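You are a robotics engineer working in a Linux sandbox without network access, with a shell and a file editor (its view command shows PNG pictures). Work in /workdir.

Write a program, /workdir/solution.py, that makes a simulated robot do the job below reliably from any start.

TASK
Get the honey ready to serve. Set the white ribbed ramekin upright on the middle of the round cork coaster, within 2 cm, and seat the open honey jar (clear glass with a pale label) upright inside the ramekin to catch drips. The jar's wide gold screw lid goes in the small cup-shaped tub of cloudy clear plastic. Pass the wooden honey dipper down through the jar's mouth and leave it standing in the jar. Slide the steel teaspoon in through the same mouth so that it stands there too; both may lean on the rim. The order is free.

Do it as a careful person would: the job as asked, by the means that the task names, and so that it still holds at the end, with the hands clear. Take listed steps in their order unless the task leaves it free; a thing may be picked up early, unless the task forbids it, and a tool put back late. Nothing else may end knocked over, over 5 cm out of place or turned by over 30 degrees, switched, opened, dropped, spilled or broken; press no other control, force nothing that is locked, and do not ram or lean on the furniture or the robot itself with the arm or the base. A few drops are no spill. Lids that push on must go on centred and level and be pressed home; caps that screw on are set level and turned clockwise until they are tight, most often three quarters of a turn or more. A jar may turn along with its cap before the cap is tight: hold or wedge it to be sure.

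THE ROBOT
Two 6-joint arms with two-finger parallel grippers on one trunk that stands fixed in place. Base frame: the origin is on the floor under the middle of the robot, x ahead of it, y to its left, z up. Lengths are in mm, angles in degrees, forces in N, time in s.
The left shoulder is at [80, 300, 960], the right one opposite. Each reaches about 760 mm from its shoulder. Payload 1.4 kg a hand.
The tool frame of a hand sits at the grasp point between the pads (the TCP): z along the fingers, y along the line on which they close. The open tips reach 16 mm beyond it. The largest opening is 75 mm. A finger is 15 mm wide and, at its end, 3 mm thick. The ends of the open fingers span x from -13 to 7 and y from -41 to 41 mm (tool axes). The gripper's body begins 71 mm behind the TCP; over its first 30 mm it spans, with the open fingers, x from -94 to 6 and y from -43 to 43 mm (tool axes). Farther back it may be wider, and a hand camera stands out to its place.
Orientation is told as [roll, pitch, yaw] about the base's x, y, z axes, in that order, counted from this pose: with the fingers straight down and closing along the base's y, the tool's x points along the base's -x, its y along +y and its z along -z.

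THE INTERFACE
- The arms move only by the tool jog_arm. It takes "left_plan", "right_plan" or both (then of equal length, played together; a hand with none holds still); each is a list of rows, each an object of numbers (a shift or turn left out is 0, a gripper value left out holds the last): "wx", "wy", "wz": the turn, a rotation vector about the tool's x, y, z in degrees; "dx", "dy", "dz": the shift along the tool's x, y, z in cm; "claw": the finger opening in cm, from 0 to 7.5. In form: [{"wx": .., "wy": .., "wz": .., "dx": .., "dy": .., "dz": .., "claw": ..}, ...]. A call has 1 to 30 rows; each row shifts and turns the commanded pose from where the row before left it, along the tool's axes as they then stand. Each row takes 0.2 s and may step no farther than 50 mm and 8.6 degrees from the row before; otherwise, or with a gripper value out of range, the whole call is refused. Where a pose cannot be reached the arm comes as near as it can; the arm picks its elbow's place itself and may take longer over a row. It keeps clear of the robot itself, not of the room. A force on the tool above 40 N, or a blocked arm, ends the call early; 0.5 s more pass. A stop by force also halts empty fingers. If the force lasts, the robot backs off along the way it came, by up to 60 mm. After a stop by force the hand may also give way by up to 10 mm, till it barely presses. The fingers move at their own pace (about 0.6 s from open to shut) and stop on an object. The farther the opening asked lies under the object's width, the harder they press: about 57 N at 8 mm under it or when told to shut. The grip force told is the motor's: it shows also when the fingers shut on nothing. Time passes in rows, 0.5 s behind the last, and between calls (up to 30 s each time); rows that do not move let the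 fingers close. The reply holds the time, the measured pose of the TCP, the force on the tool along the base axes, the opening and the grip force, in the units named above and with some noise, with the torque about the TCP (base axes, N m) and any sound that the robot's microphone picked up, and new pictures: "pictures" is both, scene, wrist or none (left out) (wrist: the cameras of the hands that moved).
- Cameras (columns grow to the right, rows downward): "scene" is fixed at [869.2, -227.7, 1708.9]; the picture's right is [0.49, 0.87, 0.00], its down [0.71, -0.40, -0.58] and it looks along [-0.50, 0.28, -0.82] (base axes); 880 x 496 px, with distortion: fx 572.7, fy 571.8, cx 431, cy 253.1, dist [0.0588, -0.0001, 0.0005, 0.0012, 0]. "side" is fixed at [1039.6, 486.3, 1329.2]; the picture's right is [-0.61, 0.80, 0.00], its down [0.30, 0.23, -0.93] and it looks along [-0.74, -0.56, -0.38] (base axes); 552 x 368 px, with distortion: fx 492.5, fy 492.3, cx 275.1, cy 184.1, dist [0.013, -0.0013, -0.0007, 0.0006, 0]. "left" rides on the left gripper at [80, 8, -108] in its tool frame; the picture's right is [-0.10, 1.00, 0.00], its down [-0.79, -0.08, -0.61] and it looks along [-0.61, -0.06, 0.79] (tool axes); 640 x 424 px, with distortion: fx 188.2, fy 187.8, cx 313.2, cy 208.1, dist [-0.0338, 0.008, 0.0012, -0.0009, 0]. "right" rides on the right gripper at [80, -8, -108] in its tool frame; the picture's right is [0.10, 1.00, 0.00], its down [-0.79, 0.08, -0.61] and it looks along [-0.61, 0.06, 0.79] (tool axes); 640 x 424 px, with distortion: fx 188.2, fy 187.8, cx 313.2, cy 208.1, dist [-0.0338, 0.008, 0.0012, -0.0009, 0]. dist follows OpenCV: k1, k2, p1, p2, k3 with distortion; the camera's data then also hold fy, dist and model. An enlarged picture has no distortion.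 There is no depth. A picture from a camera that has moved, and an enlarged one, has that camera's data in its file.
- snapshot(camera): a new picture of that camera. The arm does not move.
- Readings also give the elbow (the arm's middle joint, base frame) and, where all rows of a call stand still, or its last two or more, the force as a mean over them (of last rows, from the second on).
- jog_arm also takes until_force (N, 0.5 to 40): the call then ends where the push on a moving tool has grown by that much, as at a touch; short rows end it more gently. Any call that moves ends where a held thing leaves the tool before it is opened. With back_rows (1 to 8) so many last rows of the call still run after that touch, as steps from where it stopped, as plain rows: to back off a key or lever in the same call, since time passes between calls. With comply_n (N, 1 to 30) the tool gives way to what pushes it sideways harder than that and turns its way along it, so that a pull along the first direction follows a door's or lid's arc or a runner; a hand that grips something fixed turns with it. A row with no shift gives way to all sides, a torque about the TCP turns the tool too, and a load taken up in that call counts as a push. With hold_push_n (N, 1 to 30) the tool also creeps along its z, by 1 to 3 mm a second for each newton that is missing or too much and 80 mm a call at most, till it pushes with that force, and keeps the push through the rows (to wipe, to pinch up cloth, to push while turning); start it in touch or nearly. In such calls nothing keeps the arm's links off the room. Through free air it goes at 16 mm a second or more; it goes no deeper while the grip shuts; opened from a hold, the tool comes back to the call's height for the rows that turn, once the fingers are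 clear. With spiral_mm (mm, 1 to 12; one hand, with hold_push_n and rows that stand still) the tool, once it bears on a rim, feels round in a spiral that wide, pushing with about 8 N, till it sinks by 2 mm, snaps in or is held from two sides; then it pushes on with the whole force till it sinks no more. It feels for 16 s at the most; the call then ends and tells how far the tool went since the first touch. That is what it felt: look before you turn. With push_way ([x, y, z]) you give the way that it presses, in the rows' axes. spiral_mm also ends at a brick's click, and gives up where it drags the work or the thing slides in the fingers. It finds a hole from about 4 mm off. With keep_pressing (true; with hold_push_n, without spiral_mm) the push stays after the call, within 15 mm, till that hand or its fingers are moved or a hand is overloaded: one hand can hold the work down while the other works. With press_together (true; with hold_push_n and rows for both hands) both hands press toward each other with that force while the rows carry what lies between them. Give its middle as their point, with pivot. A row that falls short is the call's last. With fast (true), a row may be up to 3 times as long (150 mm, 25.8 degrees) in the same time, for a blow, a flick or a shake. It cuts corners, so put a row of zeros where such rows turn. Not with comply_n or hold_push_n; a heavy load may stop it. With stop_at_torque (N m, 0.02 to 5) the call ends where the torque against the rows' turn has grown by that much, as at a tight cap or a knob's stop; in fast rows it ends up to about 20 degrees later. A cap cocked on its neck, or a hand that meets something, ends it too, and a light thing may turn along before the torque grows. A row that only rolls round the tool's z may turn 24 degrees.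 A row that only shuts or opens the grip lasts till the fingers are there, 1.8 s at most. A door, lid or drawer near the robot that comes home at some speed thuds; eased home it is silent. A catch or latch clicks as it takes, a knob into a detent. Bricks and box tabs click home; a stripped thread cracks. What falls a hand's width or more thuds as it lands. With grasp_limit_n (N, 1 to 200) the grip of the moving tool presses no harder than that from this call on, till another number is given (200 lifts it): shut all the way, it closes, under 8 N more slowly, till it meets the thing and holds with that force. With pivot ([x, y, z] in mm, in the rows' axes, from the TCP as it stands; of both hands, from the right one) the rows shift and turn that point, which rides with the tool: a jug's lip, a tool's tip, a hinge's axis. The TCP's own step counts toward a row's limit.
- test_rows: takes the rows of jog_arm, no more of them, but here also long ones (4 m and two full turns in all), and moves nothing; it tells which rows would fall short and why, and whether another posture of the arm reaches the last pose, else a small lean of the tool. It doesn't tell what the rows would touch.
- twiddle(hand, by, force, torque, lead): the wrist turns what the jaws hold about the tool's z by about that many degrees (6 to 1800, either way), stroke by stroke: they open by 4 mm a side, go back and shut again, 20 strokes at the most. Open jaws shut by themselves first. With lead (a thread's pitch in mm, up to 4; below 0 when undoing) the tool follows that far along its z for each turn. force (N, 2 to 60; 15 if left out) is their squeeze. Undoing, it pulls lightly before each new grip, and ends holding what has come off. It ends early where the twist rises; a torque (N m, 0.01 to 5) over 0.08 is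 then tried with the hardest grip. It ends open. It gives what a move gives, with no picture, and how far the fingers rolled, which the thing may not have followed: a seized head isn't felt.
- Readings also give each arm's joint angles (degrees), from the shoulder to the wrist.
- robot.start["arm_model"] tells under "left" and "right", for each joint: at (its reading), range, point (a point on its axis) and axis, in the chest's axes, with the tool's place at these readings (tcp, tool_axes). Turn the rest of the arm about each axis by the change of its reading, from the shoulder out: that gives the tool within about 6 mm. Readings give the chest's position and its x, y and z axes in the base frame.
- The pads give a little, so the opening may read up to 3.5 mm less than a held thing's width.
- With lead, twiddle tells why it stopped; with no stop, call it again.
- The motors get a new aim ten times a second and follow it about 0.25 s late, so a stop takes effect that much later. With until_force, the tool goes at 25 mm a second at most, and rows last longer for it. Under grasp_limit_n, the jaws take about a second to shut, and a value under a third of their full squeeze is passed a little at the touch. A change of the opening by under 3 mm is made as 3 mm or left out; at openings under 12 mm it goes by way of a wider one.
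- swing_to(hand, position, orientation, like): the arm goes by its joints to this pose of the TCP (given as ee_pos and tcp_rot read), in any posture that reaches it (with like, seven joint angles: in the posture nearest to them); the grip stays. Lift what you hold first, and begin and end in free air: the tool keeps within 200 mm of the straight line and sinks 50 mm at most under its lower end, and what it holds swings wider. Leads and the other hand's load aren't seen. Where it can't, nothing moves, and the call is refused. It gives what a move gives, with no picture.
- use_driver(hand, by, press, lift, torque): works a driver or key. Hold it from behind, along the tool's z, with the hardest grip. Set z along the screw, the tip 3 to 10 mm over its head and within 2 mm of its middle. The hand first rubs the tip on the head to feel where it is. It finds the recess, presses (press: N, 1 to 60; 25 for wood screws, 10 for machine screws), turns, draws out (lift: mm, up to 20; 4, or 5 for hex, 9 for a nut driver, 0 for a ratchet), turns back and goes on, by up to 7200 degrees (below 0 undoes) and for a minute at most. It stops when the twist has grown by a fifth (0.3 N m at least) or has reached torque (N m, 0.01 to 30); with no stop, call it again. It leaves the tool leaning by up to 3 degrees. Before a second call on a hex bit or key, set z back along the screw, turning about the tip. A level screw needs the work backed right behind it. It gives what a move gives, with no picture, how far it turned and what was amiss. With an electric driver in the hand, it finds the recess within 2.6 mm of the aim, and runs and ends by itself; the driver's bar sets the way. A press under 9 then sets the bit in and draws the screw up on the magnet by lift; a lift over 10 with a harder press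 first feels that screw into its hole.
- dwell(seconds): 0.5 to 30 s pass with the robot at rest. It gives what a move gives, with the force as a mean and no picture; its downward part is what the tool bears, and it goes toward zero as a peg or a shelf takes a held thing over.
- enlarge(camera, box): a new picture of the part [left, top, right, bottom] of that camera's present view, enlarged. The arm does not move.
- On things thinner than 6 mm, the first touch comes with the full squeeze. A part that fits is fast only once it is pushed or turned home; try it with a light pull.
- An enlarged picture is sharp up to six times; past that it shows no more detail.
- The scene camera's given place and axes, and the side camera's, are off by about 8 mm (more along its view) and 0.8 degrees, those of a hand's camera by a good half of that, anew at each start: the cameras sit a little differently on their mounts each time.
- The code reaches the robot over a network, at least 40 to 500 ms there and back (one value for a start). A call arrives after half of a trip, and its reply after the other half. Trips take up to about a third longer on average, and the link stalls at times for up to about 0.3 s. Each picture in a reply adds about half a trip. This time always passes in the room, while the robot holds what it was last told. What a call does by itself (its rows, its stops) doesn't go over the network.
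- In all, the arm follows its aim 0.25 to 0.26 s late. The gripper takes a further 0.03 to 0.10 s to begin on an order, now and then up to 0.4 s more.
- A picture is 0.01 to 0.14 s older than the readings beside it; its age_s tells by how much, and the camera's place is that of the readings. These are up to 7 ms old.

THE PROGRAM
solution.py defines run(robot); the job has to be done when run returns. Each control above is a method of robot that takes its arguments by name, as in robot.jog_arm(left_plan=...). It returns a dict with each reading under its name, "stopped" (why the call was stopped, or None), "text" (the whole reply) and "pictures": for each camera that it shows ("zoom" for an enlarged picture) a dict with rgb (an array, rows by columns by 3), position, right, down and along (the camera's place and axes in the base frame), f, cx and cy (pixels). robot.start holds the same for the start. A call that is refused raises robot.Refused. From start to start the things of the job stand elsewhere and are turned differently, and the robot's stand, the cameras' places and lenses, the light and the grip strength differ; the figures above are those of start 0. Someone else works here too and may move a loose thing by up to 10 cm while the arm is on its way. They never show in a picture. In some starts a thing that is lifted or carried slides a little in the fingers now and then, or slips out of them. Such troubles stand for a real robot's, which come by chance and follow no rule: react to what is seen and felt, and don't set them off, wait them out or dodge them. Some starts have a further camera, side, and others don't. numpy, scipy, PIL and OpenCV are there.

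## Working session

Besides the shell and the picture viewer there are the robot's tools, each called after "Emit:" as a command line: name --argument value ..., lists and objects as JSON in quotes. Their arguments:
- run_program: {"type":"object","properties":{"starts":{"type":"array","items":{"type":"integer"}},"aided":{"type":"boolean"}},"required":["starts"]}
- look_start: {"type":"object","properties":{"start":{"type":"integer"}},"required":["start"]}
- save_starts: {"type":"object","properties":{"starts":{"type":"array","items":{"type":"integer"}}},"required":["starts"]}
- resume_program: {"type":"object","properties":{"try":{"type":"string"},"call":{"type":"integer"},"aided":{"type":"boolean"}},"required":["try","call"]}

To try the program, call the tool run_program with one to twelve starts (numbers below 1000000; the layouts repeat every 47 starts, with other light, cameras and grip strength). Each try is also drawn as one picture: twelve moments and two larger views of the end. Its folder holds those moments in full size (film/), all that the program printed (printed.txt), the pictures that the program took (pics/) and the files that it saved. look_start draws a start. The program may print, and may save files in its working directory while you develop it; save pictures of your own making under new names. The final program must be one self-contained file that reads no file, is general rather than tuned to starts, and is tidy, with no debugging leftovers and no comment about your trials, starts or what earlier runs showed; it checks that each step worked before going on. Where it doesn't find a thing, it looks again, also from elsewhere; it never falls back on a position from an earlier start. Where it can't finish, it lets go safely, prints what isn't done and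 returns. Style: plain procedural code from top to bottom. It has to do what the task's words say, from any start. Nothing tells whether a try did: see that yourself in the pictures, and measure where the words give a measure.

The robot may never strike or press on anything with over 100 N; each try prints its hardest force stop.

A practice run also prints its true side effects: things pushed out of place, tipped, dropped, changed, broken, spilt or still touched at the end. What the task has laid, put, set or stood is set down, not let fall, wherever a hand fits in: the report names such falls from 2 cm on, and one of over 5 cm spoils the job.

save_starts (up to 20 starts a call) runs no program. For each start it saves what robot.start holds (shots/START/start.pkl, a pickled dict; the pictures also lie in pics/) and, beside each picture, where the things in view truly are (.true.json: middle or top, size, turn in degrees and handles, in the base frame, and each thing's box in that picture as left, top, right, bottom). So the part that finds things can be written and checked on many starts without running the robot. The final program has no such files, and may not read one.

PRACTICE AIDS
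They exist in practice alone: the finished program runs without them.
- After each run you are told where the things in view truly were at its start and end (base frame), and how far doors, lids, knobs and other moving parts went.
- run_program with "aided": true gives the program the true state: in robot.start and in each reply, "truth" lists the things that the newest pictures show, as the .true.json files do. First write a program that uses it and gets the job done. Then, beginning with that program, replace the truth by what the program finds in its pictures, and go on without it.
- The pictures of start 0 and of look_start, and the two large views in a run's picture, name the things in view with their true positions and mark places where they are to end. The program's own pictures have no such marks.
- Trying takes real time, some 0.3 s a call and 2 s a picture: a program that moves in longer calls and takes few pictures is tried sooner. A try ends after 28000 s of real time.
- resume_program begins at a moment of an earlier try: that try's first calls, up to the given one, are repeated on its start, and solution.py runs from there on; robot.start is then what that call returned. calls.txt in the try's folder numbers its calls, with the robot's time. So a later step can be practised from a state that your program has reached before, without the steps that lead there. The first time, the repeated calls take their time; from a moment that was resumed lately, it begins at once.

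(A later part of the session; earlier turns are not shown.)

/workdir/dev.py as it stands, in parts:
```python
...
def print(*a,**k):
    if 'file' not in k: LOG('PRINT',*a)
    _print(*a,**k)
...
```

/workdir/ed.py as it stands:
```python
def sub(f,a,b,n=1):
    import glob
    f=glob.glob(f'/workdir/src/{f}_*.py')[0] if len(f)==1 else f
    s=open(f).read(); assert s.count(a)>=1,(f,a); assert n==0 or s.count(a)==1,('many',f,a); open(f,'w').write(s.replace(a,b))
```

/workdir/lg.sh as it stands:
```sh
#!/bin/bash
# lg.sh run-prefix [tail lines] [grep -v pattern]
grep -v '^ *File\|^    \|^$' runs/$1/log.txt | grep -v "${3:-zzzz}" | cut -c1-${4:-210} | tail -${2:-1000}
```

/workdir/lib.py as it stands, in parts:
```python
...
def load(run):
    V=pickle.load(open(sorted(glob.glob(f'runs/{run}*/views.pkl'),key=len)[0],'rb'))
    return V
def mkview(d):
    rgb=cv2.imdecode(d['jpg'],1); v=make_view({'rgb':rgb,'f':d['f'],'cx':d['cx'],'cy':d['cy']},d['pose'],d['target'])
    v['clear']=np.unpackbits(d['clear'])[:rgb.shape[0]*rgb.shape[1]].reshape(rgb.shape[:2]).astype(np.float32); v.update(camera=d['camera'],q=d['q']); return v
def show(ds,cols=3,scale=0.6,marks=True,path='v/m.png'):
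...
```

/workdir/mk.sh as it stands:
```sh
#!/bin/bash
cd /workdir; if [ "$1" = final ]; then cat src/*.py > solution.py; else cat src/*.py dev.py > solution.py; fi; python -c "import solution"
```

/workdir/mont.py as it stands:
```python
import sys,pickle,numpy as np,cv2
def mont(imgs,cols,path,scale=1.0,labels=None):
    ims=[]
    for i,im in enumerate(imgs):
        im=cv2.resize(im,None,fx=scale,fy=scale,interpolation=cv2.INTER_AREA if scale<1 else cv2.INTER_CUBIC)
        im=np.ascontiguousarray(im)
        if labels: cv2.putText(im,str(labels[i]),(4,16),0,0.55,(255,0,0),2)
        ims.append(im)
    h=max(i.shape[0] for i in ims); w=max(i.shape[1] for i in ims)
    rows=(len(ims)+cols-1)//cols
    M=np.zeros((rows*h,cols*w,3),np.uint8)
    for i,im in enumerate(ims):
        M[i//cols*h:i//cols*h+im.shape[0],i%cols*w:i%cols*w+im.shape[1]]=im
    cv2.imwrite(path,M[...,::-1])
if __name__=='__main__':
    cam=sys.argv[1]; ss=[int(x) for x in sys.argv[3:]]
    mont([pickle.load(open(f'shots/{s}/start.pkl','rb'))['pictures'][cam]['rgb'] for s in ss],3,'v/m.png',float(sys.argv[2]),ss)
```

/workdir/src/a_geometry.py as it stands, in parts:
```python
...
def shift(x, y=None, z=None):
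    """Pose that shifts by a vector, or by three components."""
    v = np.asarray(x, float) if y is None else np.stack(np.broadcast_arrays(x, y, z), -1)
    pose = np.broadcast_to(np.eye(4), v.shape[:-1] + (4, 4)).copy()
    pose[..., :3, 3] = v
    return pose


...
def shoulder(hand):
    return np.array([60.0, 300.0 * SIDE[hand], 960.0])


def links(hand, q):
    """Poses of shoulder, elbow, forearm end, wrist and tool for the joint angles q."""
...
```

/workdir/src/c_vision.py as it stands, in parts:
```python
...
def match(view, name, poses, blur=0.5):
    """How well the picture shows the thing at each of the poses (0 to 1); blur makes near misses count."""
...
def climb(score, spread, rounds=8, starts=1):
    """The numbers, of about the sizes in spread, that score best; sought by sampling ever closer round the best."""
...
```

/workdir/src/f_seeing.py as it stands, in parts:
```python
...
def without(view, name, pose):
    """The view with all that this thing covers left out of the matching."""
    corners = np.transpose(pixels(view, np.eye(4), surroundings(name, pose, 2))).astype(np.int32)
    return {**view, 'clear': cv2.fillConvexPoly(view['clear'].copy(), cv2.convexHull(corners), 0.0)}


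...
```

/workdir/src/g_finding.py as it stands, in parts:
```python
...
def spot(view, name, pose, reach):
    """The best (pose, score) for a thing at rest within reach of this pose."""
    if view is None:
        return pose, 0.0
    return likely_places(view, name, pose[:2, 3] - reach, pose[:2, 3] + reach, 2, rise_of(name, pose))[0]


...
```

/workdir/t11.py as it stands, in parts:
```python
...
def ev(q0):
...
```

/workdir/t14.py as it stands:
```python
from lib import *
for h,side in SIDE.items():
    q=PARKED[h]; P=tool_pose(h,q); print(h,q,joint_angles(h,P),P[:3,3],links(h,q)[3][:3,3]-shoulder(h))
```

```bash
cd /workdir; sed -i '/^for q in (\[12/,$d' t11.py; cat > t15.py <<'E'
from t11 import *
import itertools
out=[]
for q in itertools.product((0,10,20,30,45),(-50,-40,-30,-20,-10),(45,60,75,90,105,120),(60,70,80),(-20,0,20,35,50),(-85,-60,-30,0,30,60,85)):
    Q=np.array(q,float)*[1,1,1,1,-1,-1]
    w=links('left',Q)[3][:3,3]-shoulder('left')
    if w[0]*np.cos(np.radians(q[0]))+w[1]*np.sin(np.radians(q[0]))<70: continue
    r=ev(q)
    if r: out.append((r[0],q,r,w.round()))
out.sort(key=lambda t:t[0])
for o in out[:25]: print(o[1],round(o[0],3),round(o[2][1]),*o[2][2:],o[3])
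print(ev([20,-50,125,45,0,0]))
E
time python3 t15.py
```

```text
(20, -50, 120, 60, 50, 30) 0.005 17 [ 230.  211. 1135.] [  96.  228. 1140.] [239.  36.] [418. 237.] [ 79.  29. 262.]
(20, -40, 105, 80, 50, 0) 0.006 17 [ 212.  220. 1147.] [  86.  267. 1153.] [244.  93.] [416. 248.] [ 84.  31. 300.]
(45, -30, 105, 60, 50, -30) 0.008 14 [ 298.  377. 1144.] [ 168.  407. 1121.] [148.  51.] [529. 185.] [114. 114. 298.]
(30, -40, 105, 80, 50, 0) 0.01 17 [ 224.  247. 1147.] [  91.  272. 1153.] [226.  57.] [435. 227.] [ 77.  45. 300.]
(20, -40, 105, 70, 50, 30) 0.013 22 [ 237.  214. 1177.] [ 104.  230. 1192.] [244.  37.] [410. 233.] [ 93.  34. 308.]
(45, -30, 90, 80, 50, -30) 0.015 18 [ 260.  339. 1188.] [ 129.  368. 1171.] [184.  42.] [488. 175.] [ 83.  83. 346.]
(45, -20, 90, 80, 50, -30) 0.016 17 [ 286.  365. 1158.] [ 154.  393. 1154.] [169.  51.] [502. 196.] [125. 125. 324.]
(30, -30, 105, 60, 50, -30) 0.022 15 [ 309.  313. 1144.] [ 192.  375. 1121.] [224.  44.] [438. 188.] [140.  81. 298.]
(30, -30, 75, 80, 20, -30) 0.028 23 [ 245.  364. 1237.] [ 111.  381. 1232.] [117.  74.] [559. 235.] [ 69.  40. 402.]
(45, -30, 90, 60, 50, -60) 0.03 22 [ 304.  397. 1239.] [ 192.  469. 1217.] [138.  50.] [493. 239.] [ 95.  95. 366.]
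(30, -30, 105, 60, 50, -85) 0.031 19 [ 333.  342. 1156.] [ 262.  457. 1162.] [244.  44.] [402. 233.] [140.  81. 298.]
(20, -30, 90, 80, 50, 30) 0.031 26 [ 247.  217. 1213.] [ 115.  235. 1238.] [249.  39.] [404. 232.] [111.  40. 346.]
(45, -20, 75, 80, 50, -60) 0.035 22 [ 295.  389. 1234.] [ 180.  457. 1220.] [170.  49.] [475. 218.] [105. 105. 386.]
(0, -30, 75, 80, 0, 0) 0.037 24 [ 251.  300. 1231.] [ 117.  308. 1227.] [143.  50.] [541. 189.] [ 79.   0. 402.]
(0, -30, 75, 80, 20, 0) 0.039 24 [ 243.  243. 1237.] [ 116.  287. 1227.] [241.  38.] [423. 173.] [ 79.   0. 402.]
(45, -10, 75, 60, 50, -60) 0.04 22 [ 367.  460. 1240.] [ 254.  531. 1220.] [109.  66.] [521. 249.] [164. 164. 376.]
(20, -20, 90, 80, 50, 0) 0.042 22 [ 285.  246. 1170.] [ 159.  294. 1184.] [243.  73.] [414. 245.] [166.  60. 324.]
(30, -20, 90, 70, 50, -30) 0.043 19 [ 323.  320. 1173.] [ 204.  382. 1156.] [224.  35.] [436. 184.] [162.  93. 332.]
(45, -20, 75, 70, 50, -60) 0.044 23 [ 314.  407. 1260.] [ 201.  478. 1240.] [134.  42.] [499. 230.] [111. 111. 395.]
(45, -30, 75, 60, 35, -60) 0.046 27 [ 274.  422. 1323.] [ 150.  471. 1303.] [ 72. 102.] [555. 295.] [ 64.  64. 425.]
(30, -20, 75, 80, 35, -30) 0.047 22 [ 296.  346. 1214.] [ 167.  388. 1211.] [179.  53.] [487. 194.] [128.  74. 386.]
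(45, -20, 60, 80, 35, -60) 0.048 26 [ 269.  418. 1300.] [ 143.  464. 1294.] [115.  95.] [524. 272.] [ 74.  74. 437.]
(30, -20, 90, 70, 50, -85) 0.052 21 [ 347.  351. 1182.] [ 276.  465. 1188.] [239.  41.] [397. 228.] [162.  93. 332.]
(20, -30, 75, 80, 35, -85) 0.054 29 [ 277.  315. 1266.] [ 202.  424. 1291.] [231.  41.] [388. 225.] [ 75.  27. 402.]
(45, -20, 75, 60, 50, -60) 0.056 25 [ 329.  423. 1290.] [ 219.  496. 1265.] [100.  43.] [525. 244.] [115. 115. 407.]
None
real	0m5.739s
user	0m5.661s
sys	0m0.211s
```

```bash
cd /workdir; cat > t15.py <<'E'
from t11 import *
rng=np.random.default_rng(1); out=[]
for i in range(60000):
    q=rng.uniform([10,-50,60,55,0,-85],[50,-15,120,78,50,40]).round()
    Q=q*[1,1,1,1,-1,-1]
    w=links('left',Q)[3][:3,3]-shoulder('left')
    d=w[0]*np.cos(np.radians(q[0]))+w[1]*np.sin(np.radians(q[0]))
    if d<88 or d>125: continue
    r=ev(q)
    if r: out.append((r[0]-0.002*r[1],q,r,w.round()))
out.sort(key=lambda t:t[0])
for o in out[:12]: print(o[1],round(o[2][0],3),round(o[2][1]),*o[2][2:],o[3])
E
time python3 t15.py
```

```text
[ 22. -39. 102.  77.  44.  11.] 0.011 19 [ 229.  237. 1159.] [  97.  258. 1170.] [224.  55.] [438. 229.] [ 86.  35. 313.]
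[ 15. -44. 108.  64.  46.  23.] 0.012 19 [ 235.  211. 1171.] [ 103.  238. 1167.] [243.  37.] [421. 226.] [ 86.  23. 306.]
[ 17. -41. 106.  74.  46.  13.] 0.011 18 [ 223.  217. 1152.] [  93.  251. 1161.] [245.  75.] [412. 243.] [ 88.  27. 301.]
[ 17. -37. 107.  71.  50.  15.] 0.013 19 [ 240.  214. 1151.] [ 111.  252. 1162.] [250.  75.] [411. 252.] [112.  34. 294.]
[ 23. -46. 115.  67.  48.   5.] 0.005 15 [ 232.  236. 1126.] [ 101.  268. 1121.] [236.  62.] [425. 230.] [ 82.  35. 274.]
[ 18. -37. 102.  75.  46.   8.] 0.013 19 [ 235.  227. 1159.] [ 106.  264. 1167.] [245.  72.] [413. 237.] [100.  33. 312.]
[ 20. -33. 100.  75.  49.  24.] 0.02 23 [ 250.  223. 1174.] [ 119.  244. 1198.] [234.  49.] [421. 240.] [116.  42. 314.]
[ 27. -36.  95.  77.  43. -83.] 0.019 22 [ 272.  316. 1186.] [ 196.  426. 1201.] [235.  42.] [414. 228.] [ 85.  43. 338.]
[ 15. -49. 119.  58.  46.  16.] 0.006 15 [ 236.  214. 1129.] [ 106.  249. 1119.] [245.  56.] [418. 234.] [ 86.  23. 268.]
[ 14. -34.  95.  75.  44.  37.] 0.027 25 [ 243.  207. 1200.] [ 112.  220. 1229.] [240.  43.] [414. 237.] [106.  26. 337.]
[ 42. -34.  99.  77.  48. -83.] 0.013 18 [ 271.  362. 1162.] [ 175.  456. 1171.] [241.  88.] [394. 247.] [ 85.  77. 319.]
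[ 23. -39. 108.  70.  48.   5.] 0.011 17 [ 246.  242. 1143.] [ 115.  274. 1144.] [233.  57.] [428. 229.] [101.  43. 293.]
real	0m15.391s
user	0m14.958s
sys	0m0.596s
```

```bash
cd /workdir; python3 - <<'E'
from ed import sub
sub('e','[20.0 * side, -58, 85, 72, -32 * side, 82 * side]','[27.0 * side, -36, 95, 76, -43 * side, 82 * side]')
E
python3 t14.py; ./mk.sh
```

```text
left [ 27. -36.  95.  76. -43.  82.] [ 27. -36.  95.  76. -43.  82.] [ 274.51  316.97 1187.85] [ 85.77  43.7  338.95]
right [-27. -36.  95.  76.  43. -82.] [-27. -36.  95.  76.  43. -82.] [ 274.51 -316.97 1187.85] [ 85.77 -43.7  338.95]
```

Emit:
run_program --starts '[0]' --aided true

```text
start 0: the program ran to its end; ended at 683 s after 601 calls; force stops 0; side effects: none; picture: runs/025_start0/film.png
truly, at the start (base frame, mm): ramekin middle [545.0, -221.0, 923.0], turned -89.0 degrees; coaster middle [589.0, -43.0, 903.0], turned 84.0 degrees; honey jar middle [467.0, 15.0, 948.0], turned 106.0 degrees; lid middle [460.0, 110.0, 907.0], turned -90.0 degrees; clear plastic tub middle [621.0, 129.0, 936.0], turned 76.0 degrees; honey dipper middle [451.0, -108.0, 912.0], turned 179.0 degrees; honey jar top [467.0, 15.0, 904.0], turned 106.0 degrees; teaspoon middle [547.0, 266.0, 907.0], turned 125.0 degrees; parsley sprig middle [662.0, -378.0, 909.0], turned 94.0 degrees; parsley sprig middle [712.0, -335.0, 909.0], turned 86.0 degrees
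truly, at the end (base frame, mm): ramekin middle [590.0, -40.0, 929.0], turned -75.0 degrees; coaster middle [589.0, -43.0, 903.0], turned 84.0 degrees; honey jar middle [592.0, -38.0, 962.0], turned 94.0 degrees; lid middle [621.0, 129.0, 911.0], turned -82.0 degrees; clear plastic tub middle [621.0, 129.0, 936.0], turned 75.0 degrees; honey dipper middle [592.0, -46.0, 984.0], turned 151.0 degrees; honey jar top [592.0, -38.0, 918.0], turned 94.0 degrees; teaspoon middle [607.0, -25.0, 987.0], turned -161.0 degrees
Trying again: the spoon does not go down into its place.
```

```bash
cd /workdir; ./lg.sh 025_start0 400 'settle\|steps\|search\|look_at scene\|fingers' 190
```

```text
[ 23   36] look_round left je [ 0.6  0.2  0.5  0.4 -3.3  2.8] fs [-1.4 -5.5  3.6] n 7 coa[-7.5 -1.8] dip[-6.1 -1.9] lid[-7.7 -0.4] ram[-6.3 -2.5] jar[-7.9 -1.2] spo[-6.3 -1.2] tub[-7.  -1.3]
[ 31   54] look_round right je [-0.7  0.9 -0.4  1.5  0.3 -1.8] fs [-4.   1.2  5.4] n 10 coa[-5.1 -5.7] dip[-4.9 -6.5] lid[-8.  -3.6] ram[-4.8 -7. ] jar[-5.2 -5.7] spo[-5.1 -4.5] tub[-5.2 -4.
[ 40   54] PLAN lid left cost 0.48 tilt 40.0 held [-6.   0.  18.1] stop None
[ 44   65] look_at left lid lid0.64 moved 1.41 err [-5.7 -2.4 -0. ]
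[ 54   76]  touch 8 at 0.1 miss [ 0.1  1.  -0.1] F [-0.2  1.8  9.3]
[ 56   80]  way_in tip [ 0.  0. 81.] axis [-13.8  -1.5  99. ] way [  0.   0. 100.]
[ 62   86]   seat tub0.58 tub0.42 tub0.68 scene[0.1 0.3] right[17.1 14.9] side[-0.4 -0.8]
[ 62   86]  line_up 4.47 score 0.73 pre [-3.5  2.6  2.1] relerr [-2.   0.1 -1.3] tilt 8.39 8
[ 66   88]   seat tub0.60 tub0.43 tub0.72 scene[0.2 0.3] right[17.  13.5] side[-0.5 -1.1]
[ 66   88]  line_up 0.51 score 0.7 pre [-1.9 -0.4 -0.9] relerr [-1.8 -0.8 -1. ] tilt 6.06 7
[ 79  101] home lid True 0.75 relerr [-0.6  0.8 -3.2] true rel [  0.   0. -25.] 0
[ 83  101] PLAN ramekin right cost 0.01 tilt 45.0 held [  0. -41.  39.] stop None
[ 87  112] look_at right ramekin ram0.81 moved 3.84 err [-5.4 -1.9 -0. ]
[ 93  120]  way_in tip [0. 0. 6.] axis [  0.   0. 100.] way [  0.   0. 100.]
[100  127]   seat coa0.80 coa0.38 coa0.86 scene[ 0.3 -0.1] left[ 5.  -9.1] side[-1.  -1.9]
[100  127]  line_up 4.86 score 0.69 pre [-2.5 -0.4  2.8] relerr [ 0.3 -0.  -1.2] tilt 0.28 0
[105  130]   seat coa0.92 coa0.39 coa0.92 scene[ 0.3 -0.1] left[ 5.1 -9.8] side[-0.8 -1.6]
[105  130]  line_up 1.07 score 0.69 pre [ 0.6 -1.2 -0.2] relerr [ 0.3 -0.3 -1.9] tilt 1.08 1
[114  140]  touch 7 at -1.66 miss [-4.  -1.6  1.7] F [-3.8 -1.4 -2.2]
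[126  151] home lid True 0.76 relerr [-0.8  0.7 -3.2] true rel [  0.   0. -25.] 0
[128  151] home ramekin True 0.71 relerr [1.3 1.5 0. ] true rel [ 2.  4. 26.] 0
[131  151] falsehome:
[133  151] home jar False 0.36 relerr  true rel [-124.   54.   19.] 0
[133  151] PLAN jar right cost 0.04 tilt 56.0 held [ 0.   0.  92.9] stop None
[137  163] look_at right jar jar0.46 moved 4.18 err [-2.1 -0.2  0. ]
[144  174]  way_in tip [0. 0. 8.] axis [  0.   0. 100.] way [  0.   0. 100.]
[152  181]   seat ram0.70 ram0.76 ram0.78 scene[1.2 2.7] left[ 8.5 -9.9] side[ 0.  -0.2]
[152  181]  line_up 2.84 score 0.63 pre [ 2.  -0.6  1.1] relerr [-1.1 -0.2  0.4] tilt 0.58 1
[165  196]  touch 10 at 1.7 miss [-3.3 -1.8 -1.7] F [ 2.1  1.8 -1.2]
[177  207] home lid True 0.76 relerr [-0.9  0.6 -3.2] true rel [  0.   0. -25.] 0
[179  207] home ramekin True 0.49 relerr [ 1.4  1.6 -0. ] true rel [ 2.  4. 26.] 0
[181  207] home jar True 0.65 relerr [-0.9 -1.5  0. ] true rel [ 3.  2. 33.] 0
[183  207] falsehome:
[187  207]   seat jar0.67 jar0.30 jar0.31 jar0.62 scene[ 1.  -0.1] right[7.7 7.6] left[ 10.3 -15. ] side[-0.8 -0.9]
[187  207] home dipper False 0.07 relerr  true rel [-143.  -71.  -50.] 0
[187  207] falsehome:
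[191  207]   seat jar0.67 jar0.30 jar0.31 jar0.62 scene[ 1.  -0.1] right[7.5 6.8] left[ 10.2 -15. ] side[-0.8 -0.9]
[191  207] home spoon False 0.53 relerr  true rel [-47. 303. -55.] 0
[191  207] PLAN dipper right cost 8.82 tilt 18.43 held [-7.4 -1.   7.7] stop [430.  30.]
[195  225] look_at right dipper dip0.88 moved 1.6 err [-3.  -4.  -3.7]
[205  236]  touch 9 at -1.45 miss [-0.3 -0.6  1.5] F [0.5 1.9 9.1]
[208  240]  in_hand 0.8 change [ 0.9 -4.2 -0.9  0.2 -0.7  0.8] err [-2.6 -4.6 -3.3] tilt 85.58 18 w 6.2
[216  252]  touch 6 at 4.13 miss [-1.6 -1.  -4.1] F [2.6 1.6 1.6]
[226  261] home lid True 0.76 relerr [-0.8  0.7 -3.2] true rel [  0.   0. -25.] 0
[228  261] home ramekin True 0.49 relerr [1.3 1.6 0. ] true rel [ 2.  4. 26.] 0
[230  261] home jar True 0.66 relerr [-1.2 -1.8 -0. ] true rel [ 3.  2. 33.] 0
[232  261] PLAN dipper left cost 2.29 tilt 15.5 held [-10.7  -1.5 -46.9] stop None
[237  277] look_at left dipper dip0.74 moved 4.35 err [-5.1 -3.5 -3.7]
[247  288]  touch 8 at 0.61 miss [-0.2  0.6 -0.6] F [1.4 1.2 8.1]
[250  291]  in_hand 0.8 change [ 1.7 -1.5  0.3  0.1  3.2 -0.6] err [-4.1 -3.2 -3.9] tilt 89.84 1 w 7.5
[250  291]  way_in tip [ 7.6 11.8  4. ] axis [ 12.   18.9 -97.5] way [ -9.5 -14.8 100. ]
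[254  302]  in_hand 0.47 change [-5.7 -0.2 -0.9 -0.3  0.8  1.6] err [-3.5 -1.9  3.1] tilt 167.46 89 w 7.5
[258  304]   seat jar0.63 jar0.27 jar0.60 scene[0.6 1. ] right[11.2 11.6] side[-0.3  0.8]
[258  304]  line_up 3.41 score 0.66 pre [0.6 0.3 2.9] relerr [ 3.8 -1.9 -0.1] tilt 164.64 88
[262  306]   seat jar0.63 jar0.29 jar0.58 scene[1.2 0.6] right[11.9 12. ] side[-0.3  0.8]
[262  306]  line_up 4.15 score 0.75 pre [5.6 0.4 1.6] relerr [ 2.5 -2.6  1.7] tilt 166.93 94
[266  309]   seat jar0.63 jar0.28 jar0.60 scene[0.7 0.9] right[12.1 12.3] side[-0.4  0.6]
[266  309]  line_up 1.06 score 0.7 pre [ 2.2 -2.8  0.4] relerr [ 2.9 -2.   0.8] tilt 167.17 94
[283  331]  touch 16 at 0.06 miss [-0.8  0.9 -0.1] F [-0.1 -1.1  2.7]
[284  331]  in_hand 0.5 change [0. 0. 0. 0. 0. 0.] err [-1.6 -6.3  0.2] tilt 166.94 94 w 7.5
[295  340] home lid True 0.76 relerr [-0.9  0.6 -3.3] true rel [  0.   0. -25.] 0
[297  340] home ramekin True 0.45 relerr [1.4 1.7 0. ] true rel [ 2.  4. 26.] 0
[299  340] home jar True 0.55 relerr [-1.4 -1.7 -0. ] true rel [ 3.  2. 33.] 0
[303  340]   seat jar0.58 jar0.21 jar0.24 jar0.51 scene[0.2 0.3] side[-1.1 -1.1]
[303  340] home dipper True 0.57 relerr [ 2.4 -2.6  2.2] true rel [-12.  -1.  21.] 101
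[304  340] falsehome:
[308  340]   seat jar0.57 jar0.21 jar0.24 jar0.52 scene[0.2 0.3] side[-1.  -1.1]
[308  340] home spoon True 0.5 relerr [  56.  -283.4   82.8] true rel [-47. 303. -55.] 0
[308  340] PLAN spoon left cost 13.34 tilt 21.48 held [ -8.9   1.  -12.3] stop [430.   0.]
[312  356] look_at left spoon spo0.41 moved 2.25 err [-4.6 -1.8  0. ]
[322  367]  touch 8 at 1.12 miss [-0.8  0.1 -1.1] F [4.9 0.5 8.8]
[325  370]  in_hand 0.77 change [ 3.1  0.9 -0.9 -1.2 -4.7 -6.9] err [-4.9 -3.  -1.5] tilt 85.34 4 w 6.2
[334  383]  touch 7 at 5.26 miss [-1.7  2.1 -5.3] F [ 2.8 -3.3  6.4]
[344  392] home lid True 0.76 relerr [-0.9  0.7 -3.3] true rel [  0.   0. -25.] 0
[346  392] home ramekin True 0.44 relerr [1.6 1.6 0. ] true rel [ 2.  4. 26.] 0
[348  392] home jar True 0.56 relerr [-1.5 -1.8  0. ] true rel [ 3.  2. 33.] 0
[352  392]   seat jar0.58 jar0.21 jar0.22 jar0.52 scene[0.2 0.2] side[-1.3 -1.4]
[352  392] home dipper True 0.57 relerr [ 2.6 -2.7  2.4] true rel [-12.  -1.  21.] 101
[353  392] PLAN spoon right cost 3.87 tilt 20.0 held [ -7.8   0.  -49.1] stop None
[358  410] look_at right spoon spo0.68 moved 1.68 err [-6.4 -2.9 -0. ]
[368  421]  touch 9 at -1.67 miss [-0.8 -0.4  1.7] F [ 5.2 -0.7  9.8]
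[371  425]  in_hand 0.84 change [0.  0.9 1.  1.2 1.8 0.8] err [-5.5 -3.7  1.5] tilt 92.0 5 w 8.0
[371  425]  way_in tip [-10.  -14.8   4. ] axis [  1.9  -6.1 -99.8] way [ 19.2  17.8 100. ]
[375  436]  in_hand 0.69 change [ 2.2 -1.8 -1.2  0.4 -0.8  0.4] err [-2.2 -1.4  2.5] tilt 176.04 86 w 8.0
[380  439]   seat jar0.57 jar0.23 jar0.43 scene[1.  0.5] side[-0.3 -0.4]
[380  439]  line_up 6.06 score 0.54 pre [ 3.1 -1.9  3. ] relerr [ 0.8  0.4 -0.4] tilt 174.09 86
[384  441]   seat jar0.56 jar0.23 jar0.44 scene[1.1 0.3] side[-0.1 -0.2]
[384  441]  line_up 2.4 score 0.41 pre [ 0.8 -0.2 -0.2] relerr [ 0.3  0.3 -2.4] tilt 176.18 90
[404  466]  touch 16 at 10.13 miss [ -9.5  -4.7 -10.1] F [5.2 1.7 2.4]
[405  466]  in_hand 0.41 change [ 0.  0. -0.  0.  0.  0.] err [-7.1 -1.4 -4. ] tilt 175.8 92 w 8.0
[407  469]  in_hand 0.66 change [ 3.7  4.7 -4.7 -0.4 -0.1 -0.3] err [-2.4  0.4  1.3] tilt 175.84 90 w 8.0
[407  469]  way_in tip [-10.1 -16.    4. ] axis [  0.7  -9.6 -99.5] way [ 24.3  19.3 100. ]
[410  473]  in_hand 0.82 change [ 0.7  0.4  0.  -0.  -0.3  1.2] err [-0.2 -0.1  1.3] tilt 174.38 89 w 8.0
[414  474]   seat jar0.52 jar0.24 jar0.42 scene[1.3 0.3] side[ 0.1 -0. ]
[414  474]  line_up 4.85 score 0.41 pre [ 4.9 -0.4  2.6] relerr [-0.6  0.6 -0.2] tilt 174.23 89
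[418  476]   seat jar0.53 jar0.24 jar0.43 scene[1.1 0.5] side[-0.1  0. ]
[418  476]  line_up 0.72 score 0.38 pre [-0.3  1.6 -1.1] relerr [-0.9  0.9 -0.3] tilt 174.85 88
[433  496]  touch 14 at 15.87 miss [ -9.2  -3.3 -15.9] F [5.7 2.5 2.8]
[434  496]  in_hand 0.42 change [ 0. -0.  0.  0.  0.  0.] err [-8.2 -2.3 -1.4] tilt 174.62 89 w 8.0
[436  499]  in_hand 0.53 change [ 0.5  3.7  0.6  1.5  0.8 -1.5] err [-3.4 -2.1  3.6] tilt 176.18 87 w 8.0
[436  499]  way_in tip [ -9.  -15.5   4. ] axis [  1.9  -8.6 -99.6] way [ 21.9  18.1 100. ]
[441  504]  in_hand 0.79 change [ 2.7  0.7 -4.6 -0.   0.3 -0.9] err [-2.4 -1.7  3.1] tilt 175.31 88 w 8.0
[447  508]   seat jar0.57 jar0.26 jar0.43 scene[1.7 0.5] side[ 0.5 -0.6]
[447  508]  line_up 2.72 score 0.38 pre [1.2 0.4 4.3] relerr [-0.7  0.3  0.7] tilt 174.24 88
[463  528]  touch 14 at 19.44 miss [-11.7  -5.6 -19.4] F [6.3 1.3 3.2]
[464  528]  in_hand 0.28 change [0. 0. 0. 0. 0. 0.] err [-6.3 -1.7  0.1] tilt 174.68 90 w 8.0
[466  532]  in_hand 0.79 change [ 1.3  1.5 -1.6  0.9  1.  -3.9] err [-2.7 -2.3  2. ] tilt 176.31 88 w 8.0
[466  532]  way_in tip [ -8.  -14.8   4. ] axis [  3.9  -6.2 -99.7] way [ 15.8  17.4 100. ]
[470  536]  in_hand 0.78 change [ 0.6 -0.3  0.8  0.3  0.6 -2. ] err [-2.5 -1.9  3.3] tilt 176.21 89 w 8.0
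[474  538]   seat jar0.62 jar0.25 jar0.43 scene[2.2 0.4] side[ 1.1 -0.2]
[474  538]  line_up 3.78 score 0.42 pre [1.5 1.2 2.4] relerr [ 0.3  0.7 -0.2] tilt 174.79 88
[480  542]   seat jar0.62 jar0.25 jar0.43 scene[2.1 0.2] side[ 0.9 -0.5]
[480  542]  line_up 1.75 score 0.45 pre [ 0.5 -1.3 -0.8] relerr [ 0.4  0.8 -0.7] tilt 175.5 89
[495  562]  touch 12 at 22.2 miss [ -4.8  -4.1 -22.2] F [5.3 2.  1.4]
[496  562]  in_hand 0.46 change [0. 0. 0. 0. 0. 0.] err [-6.2 -2.7 -1. ] tilt 175.39 93 w 8.0
[498  565]  in_hand 0.66 change [ 5.3  2.  -2.8 -0.4  0.4 -1. ] err [-1.1  0.7  1.7] tilt 175.34 93 w 8.0
[498  565] PRINT Trying again: the spoon does not go down into its place.
[508  583]  touch 6 at 2.63 miss [-0.9 -0.5 -2.6] F [-1.9 -0.5  1. ]
[519  595] home lid True 0.75 relerr [-0.8  0.7 -3.3] true rel [  0.   0. -25.] 0
[521  595] home ramekin True 0.48 relerr [ 1.1  2.4 -0. ] true rel [ 1.  3. 26.] 0
[523  595] home jar True 0.62 relerr [-0.5 -2.1  0. ] true rel [ 2.  2. 33.] 0
[527  595]   seat jar0.62 jar0.24 jar0.26 jar0.47 scene[0.3 0.2] side[-1.1 -1.1]
[527  595] home dipper True 0.43 relerr [ 1.8 -3.5  0.1] true rel [ 0. -8. 22.] 74
[528  595] PLAN spoon right cost 3.8 tilt 20.0 held [ -7.8   0.  -49.1] stop None
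[533  613] look_at right spoon spo0.77 moved 1.22 err [-6.1 -2.8 -0. ]
[542  623]  touch 8 at -1.14 miss [-0.5 -0.9  1.1] F [5.  0.4 7.4]
[545  626]  in_hand 0.75 change [ 1.1  2.6  0.1  2.3 -0.3 -0.9] err [-5.6 -3.4  1.1] tilt 89.82 1 w 8.0
[545  626]  way_in tip [ 8.  12.6  4. ] axis [  8.7   3.9 -99.5] way [  0.8  -8.3 100. ]
[549  638]  in_hand 0.65 change [ 1.5 -2.1 -1.2 -0.  -0.9  4.2] err [-2.8 -2.   2.4] tilt 175.84 94 w 8.0
[555  641]   seat jar0.63 jar0.26 jar0.43 scene[0.7 0.3] side[-0.6 -0.2]
[555  641]  line_up 3.71 score 0.55 pre [ 3.1 -1.7  2.4] relerr [-0.5  0.7  0. ] tilt 173.51 95
[560  644]   seat jar0.62 jar0.24 jar0.44 scene[0.6 0.3] side[-0.8 -0.4]
[560  644]  line_up 2.74 score 0.49 pre [-1.3  3.  -1. ] relerr [-0.3  0.5  0.5] tilt 174.89 95
[577  666]  touch 16 at 1.17 miss [ 0.1  0.5 -1.2] F [0.5 0.1 1.9]
[578  666]  in_hand 0.48 change [ 0.  0. -0.  0.  0.  0.] err [-7.3 -1.4  0.8] tilt 174.45 96 w 8.0
[589  675] home lid True 0.76 relerr [-0.9  0.7 -3.3] true rel [  0.   0. -25.] 0
[591  675] home ramekin True 0.44 relerr [1.1 2.5 0. ] true rel [ 1.  3. 26.] 0
[593  675] home jar True 0.56 relerr [-0.5 -2.1  0. ] true rel [ 2.  2. 33.] 0
[597  675]   seat jar0.57 jar0.23 jar0.25 jar0.46 scene[0.2 0. ] side[-1.  -1.1]
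[597  675] home dipper True 0.34 relerr [ 2.  -3.5  0. ] true rel [ 0. -8. 22.] 74
[601  675]   seat jar0.57 jar0.24 jar0.25 jar0.46 scene[0.2 0. ] side[-1.2 -1.2]
[601  675] home spoon True 0.53 relerr [-1.1 -1.5 -2.7] true rel [15. 13. 25.] 86
[601  675] END real 1060.79 pics 220
```

View /workdir/runs/025_start0/film.png

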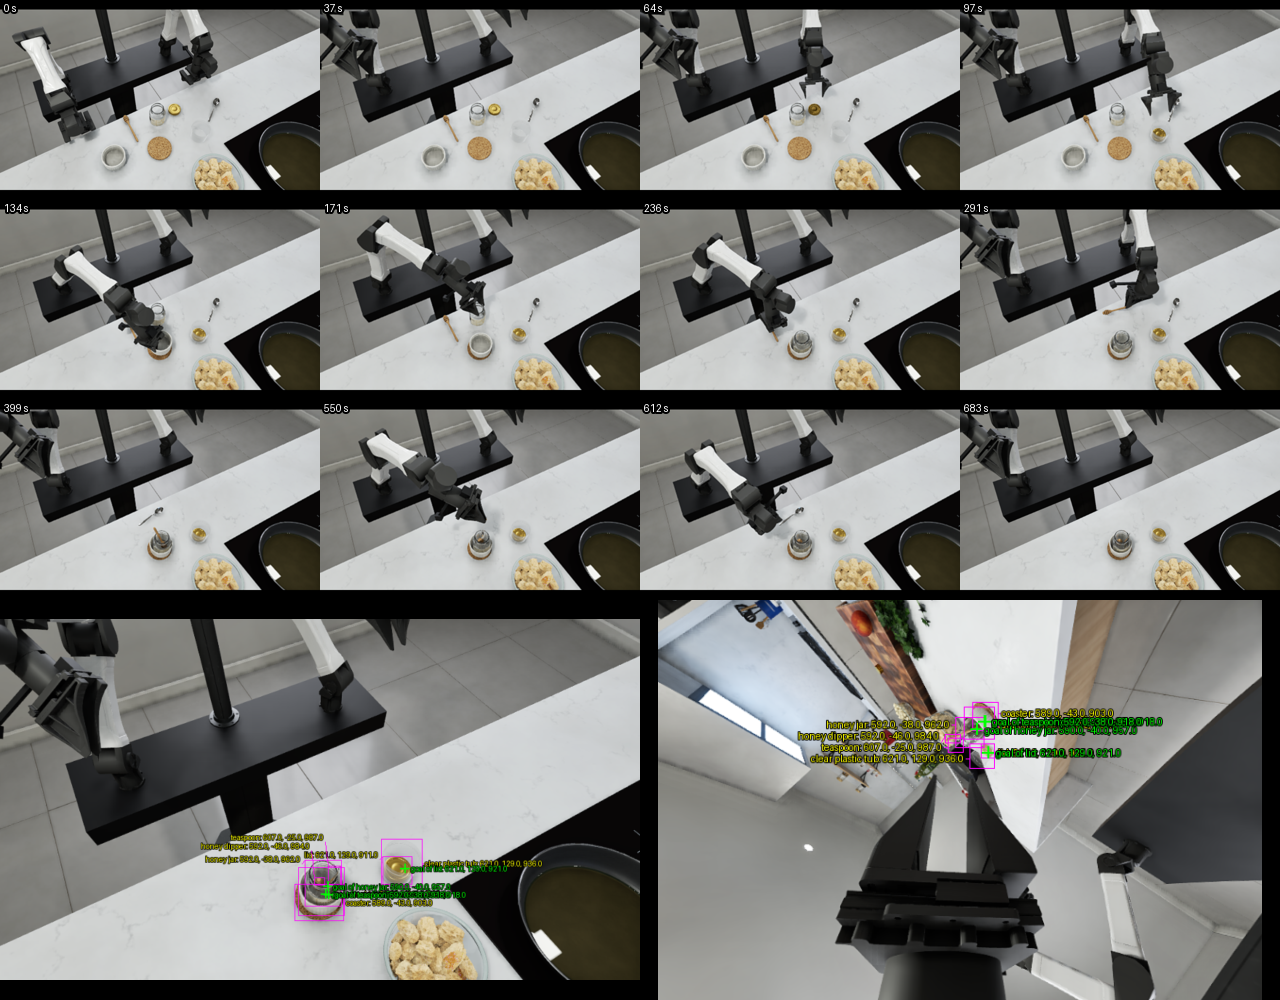

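```bash
cd /workdir; grep -n 'steps' runs/025_start0/log.txt | tail -6 | cut -c1-400; python3 - <<'E'
from lib import *
V=load('025_start0')
ds=[d for d in V if d['call'] in (300,301,302,303,405,434,464,496,524,525,526,527,598,599,600,601)]
show(ds,4,0.55)
E
```

```text
220:[433  496]    steps [[1.0 -0.3 120.5] [0.7 0.3 112.4] [0.2 0.0 103.0] [0.5 0.3 95.7] [-0.6 -0.1 88.9] [-1.0 -0.7 80.7] [0.6 -0.8 74.0] [0.5 -1.2 66.7] [-1.2 -0.8 57.0] [-0.9 0.5 51.8] [-0.6 0.6 46.1]]
231:[463  528]    steps [[-0.2 -1.4 124.7] [1.0 -1.1 116.4] [-0.3 -0.8 107.6] [0.8 0.1 100.6] [0.8 0.5 91.5] [-0.9 0.7 82.5] [-0.1 0.4 75.4] [1.4 0.3 69.1] [-1.1 -0.8 60.8] [-2.8 0.6 54.1] [-3.1 0.2 51.5] [-2.8 1.4 47.2]]
245:[495  562]    steps [[0.7 0.2 127.6] [-0.6 0.3 121.1] [-0.1 0.0 112.3] [-1.0 -0.2 105.2] [0.3 -0.1 97.0] [0.7 -0.3 89.9] [0.7 -0.7 81.5] [-1.2 0.7 74.5] [-1.9 -0.6 67.8] [-1.6 -1.0 60.6] [-1.9 0.4 53.5] [-1.3 -0.2 50.2]]
251:[508  583]    steps [[-2.5 0.4 37.8] [-1.1 0.5 32.4] [-0.7 0.2 28.7] [-0.3 0.8 23.6] [0.3 -0.3 22.0] [-0.9 -0.5 18.6]]
267:[542  623]    steps [[-0.2 -1.0 25.6] [-0.2 -0.8 21.6] [0.1 -0.8 18.4] [-0.2 -0.6 14.5] [0.1 -0.3 9.8] [-1.0 -0.1 7.6]]
282:[577  666]    steps [[-0.7 0.8 127.7] [0.1 0.8 118.0] [-0.9 -1.0 112.4] [0.4 0.1 102.6] [0.4 0.6 95.0] [-0.6 0.2 86.2] [-1.1 0.1 80.5] [0.7 0.9 72.4] [0.1 0.2 64.2] [0.8 0.4 56.6] [-0.3 -0.6 50.8] [-0.4 -0.6 45.9] [-0.2 0.1 40.4] [-0.7 -0.4 36.1] [-0.8 -0.6 33.6] [0.1 0.4 29.1]]
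```

View /workdir/v/m.png

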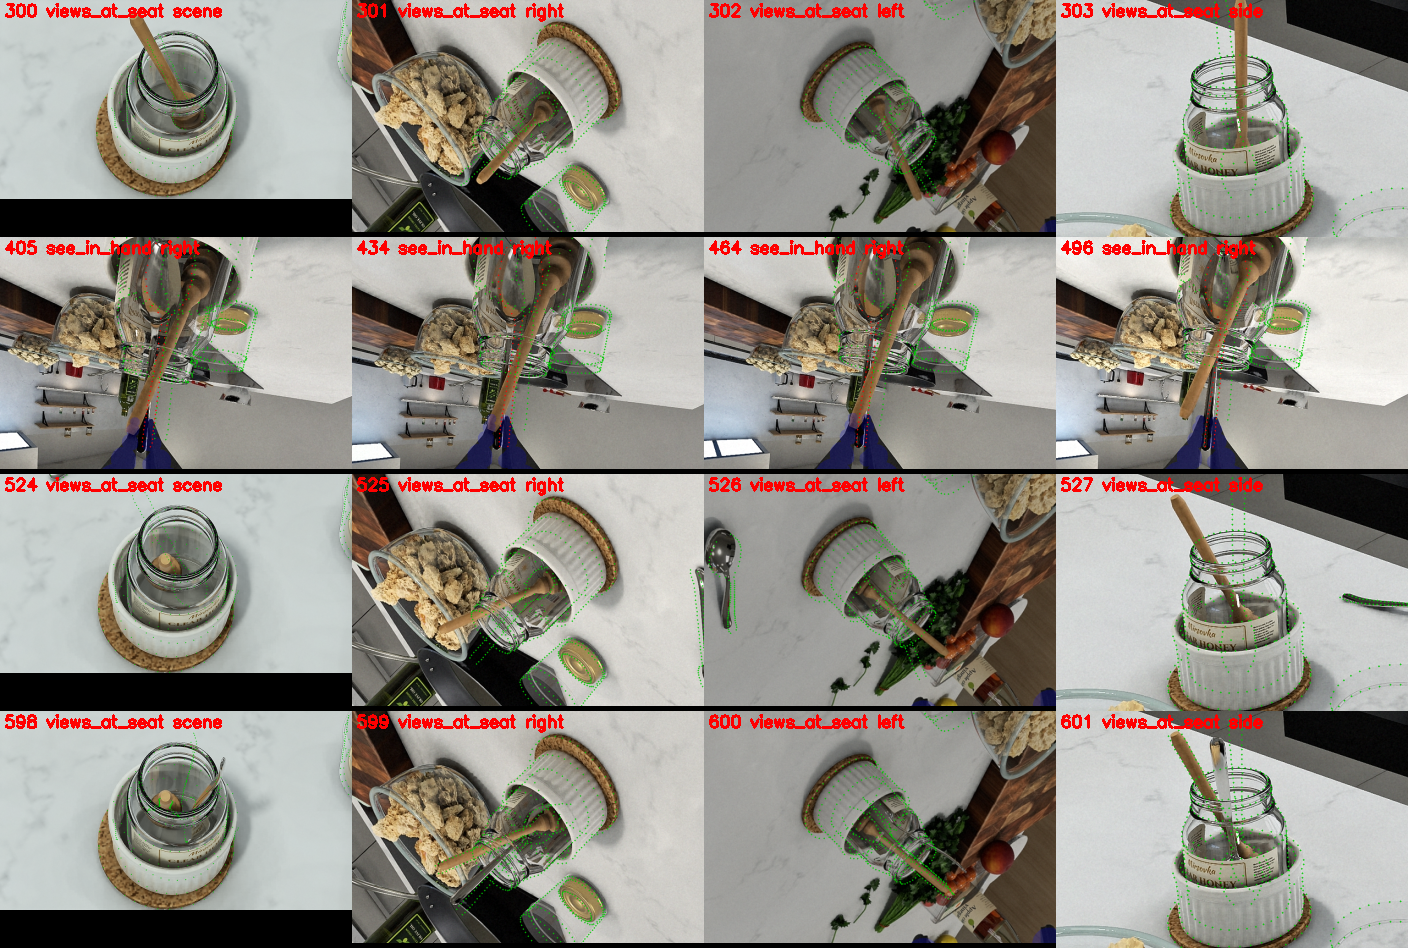

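```bash
cd /workdir; cat > t16.py <<'E'
from lib import *
V=load('025_start0')
for d in V:
    if d['who']=='views_at_seat' and d['call'] in (184,185,186,187,256,257,258,300,301,302,303,378,379,380,598,599,600,601):
        v=mkview(d); out=[]
        for n in ('coaster','ramekin','jar'):
            r=v
            if n=='coaster': r=without(v,'ramekin',d['places']['ramekin'])
            there,s=spot(r,n,d['places'][n],30); out.append(f"{n} {s:.2f} {(d['places'][n]-there)[:2,3].round(1)}")
        def score(x,blur):
            return sum(match(v,n,shift(x)@d['places'][n],blur) for n in ('ramekin','jar'))
        t=time.time(); x=climb(score,np.array([10,10,5.]),10,2)
        print(d['call'],d['camera'],*out,'| joint',-x.round(1),score(x,0.5).round(2),round(time.time()-t,2))
E
python3 t16.py
```

```text
184 scene coaster 0.79 [0.2 0.3] ramekin 0.55 [10.7 -4.8] jar 0.67 [ 1.  -0.1] | joint [ 1.8 -0.9  3.1] 1.15 0.08
185 right coaster 0.83 [5.2 3.2] ramekin 0.34 [7.2 6.5] jar 0.31 [8.2 7.1] | joint [3.2 2.5 3. ] 0.69 0.04
186 left coaster 0.80 [  5.5 -10.1] ramekin 0.43 [  7.8 -10.6] jar 0.32 [ 10.3 -15. ] | joint [ 0.4 -2.7  5.3] 0.78 0.04
187 side coaster 0.70 [-1.3 -1.5] ramekin 0.49 [-1.7 -1.1] jar 0.62 [-0.8 -0.9] | joint [-1.3 -1.3 -0.2] 1.1 0.04
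256 scene coaster 0.81 [0.5 0.6] ramekin 0.43 [12.8 -4.6] jar 0.62 [0.5 1.1] | joint [1.3 0.4 3.2] 1.04 0.05
257 right coaster 0.60 [  9.4 -13.1] ramekin 0.32 [8.9 9.5] jar 0.27 [11.3 11.6] | joint [3.1 3.9 4.4] 0.66 0.04
258 side coaster 0.71 [-0.6 -1.3] ramekin 0.50 [-1.1  0.1] jar 0.59 [-0.4  0.7] | joint [-2.7 -1.8 -1.7] 1.11 0.04
300 scene coaster 0.79 [0.3 0.6] ramekin 0.44 [ 8.9 -7. ] jar 0.58 [0.5 0.1] | joint [ 1.1 -0.4  1.9] 1.01 0.06
301 right coaster 0.78 [6.8 5. ] ramekin 0.29 [9.5 9.1] jar 0.21 [12.1 12.5] | joint [4.2 3.8 3.8] 0.54 0.04
302 left coaster 0.86 [ 4.2 -8.3] ramekin 0.40 [ 5.9 -8. ] jar 0.24 [  6.7 -11.8] | joint [-1.9 -1.8  4.7] 0.59 0.04
303 side coaster 0.71 [-1.1 -1.4] ramekin 0.45 [-1.6 -1.2] jar 0.51 [-1.1 -1.2] | joint [-1.6 -1.6 -0.3] 0.95 0.04
378 scene coaster 0.77 [0.2 0.2] ramekin 0.41 [0.9 1.6] jar 0.56 [1.  0.5] | joint [1.5 0.1 1.4] 0.98 0.04
379 left coaster 0.84 [ 6.  -9.1] ramekin 0.38 [ 8.7 -9. ] jar 0.23 [ 10.2 -13.7] | joint [ 1.3 -2.4  5. ] 0.57 0.04
380 side coaster 0.71 [-0.9 -0.9] ramekin 0.48 [-0.4 -0.3] jar 0.43 [-0.2 -0.3] | joint [-0.5 -0.5 -0.1] 0.91 0.04
598 scene coaster 0.79 [ 0.  -0.1] ramekin 0.50 [11.4 -4.3] jar 0.57 [0.2 0. ] | joint [ 1.9 -1.   4. ] 1.02 0.06
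599 right coaster 0.80 [5.3 3.3] ramekin 0.37 [6.3 6.7] jar 0.24 [6.8 6.5] | joint [2.7 2.8 2.6] 0.64 0.04
600 left coaster 0.79 [ 7.  -8.6] ramekin 0.44 [ 8.7 -9.3] jar 0.23 [ 10.9 -14.7] | joint [-1.3  0.5  6.5] 0.62 0.04
601 side coaster 0.67 [-0.4 -0.8] ramekin 0.46 [-1.3 -0.9] jar 0.46 [-1.2 -1.1] | joint [0.5 1.1 1.6] 0.92 0.04
```

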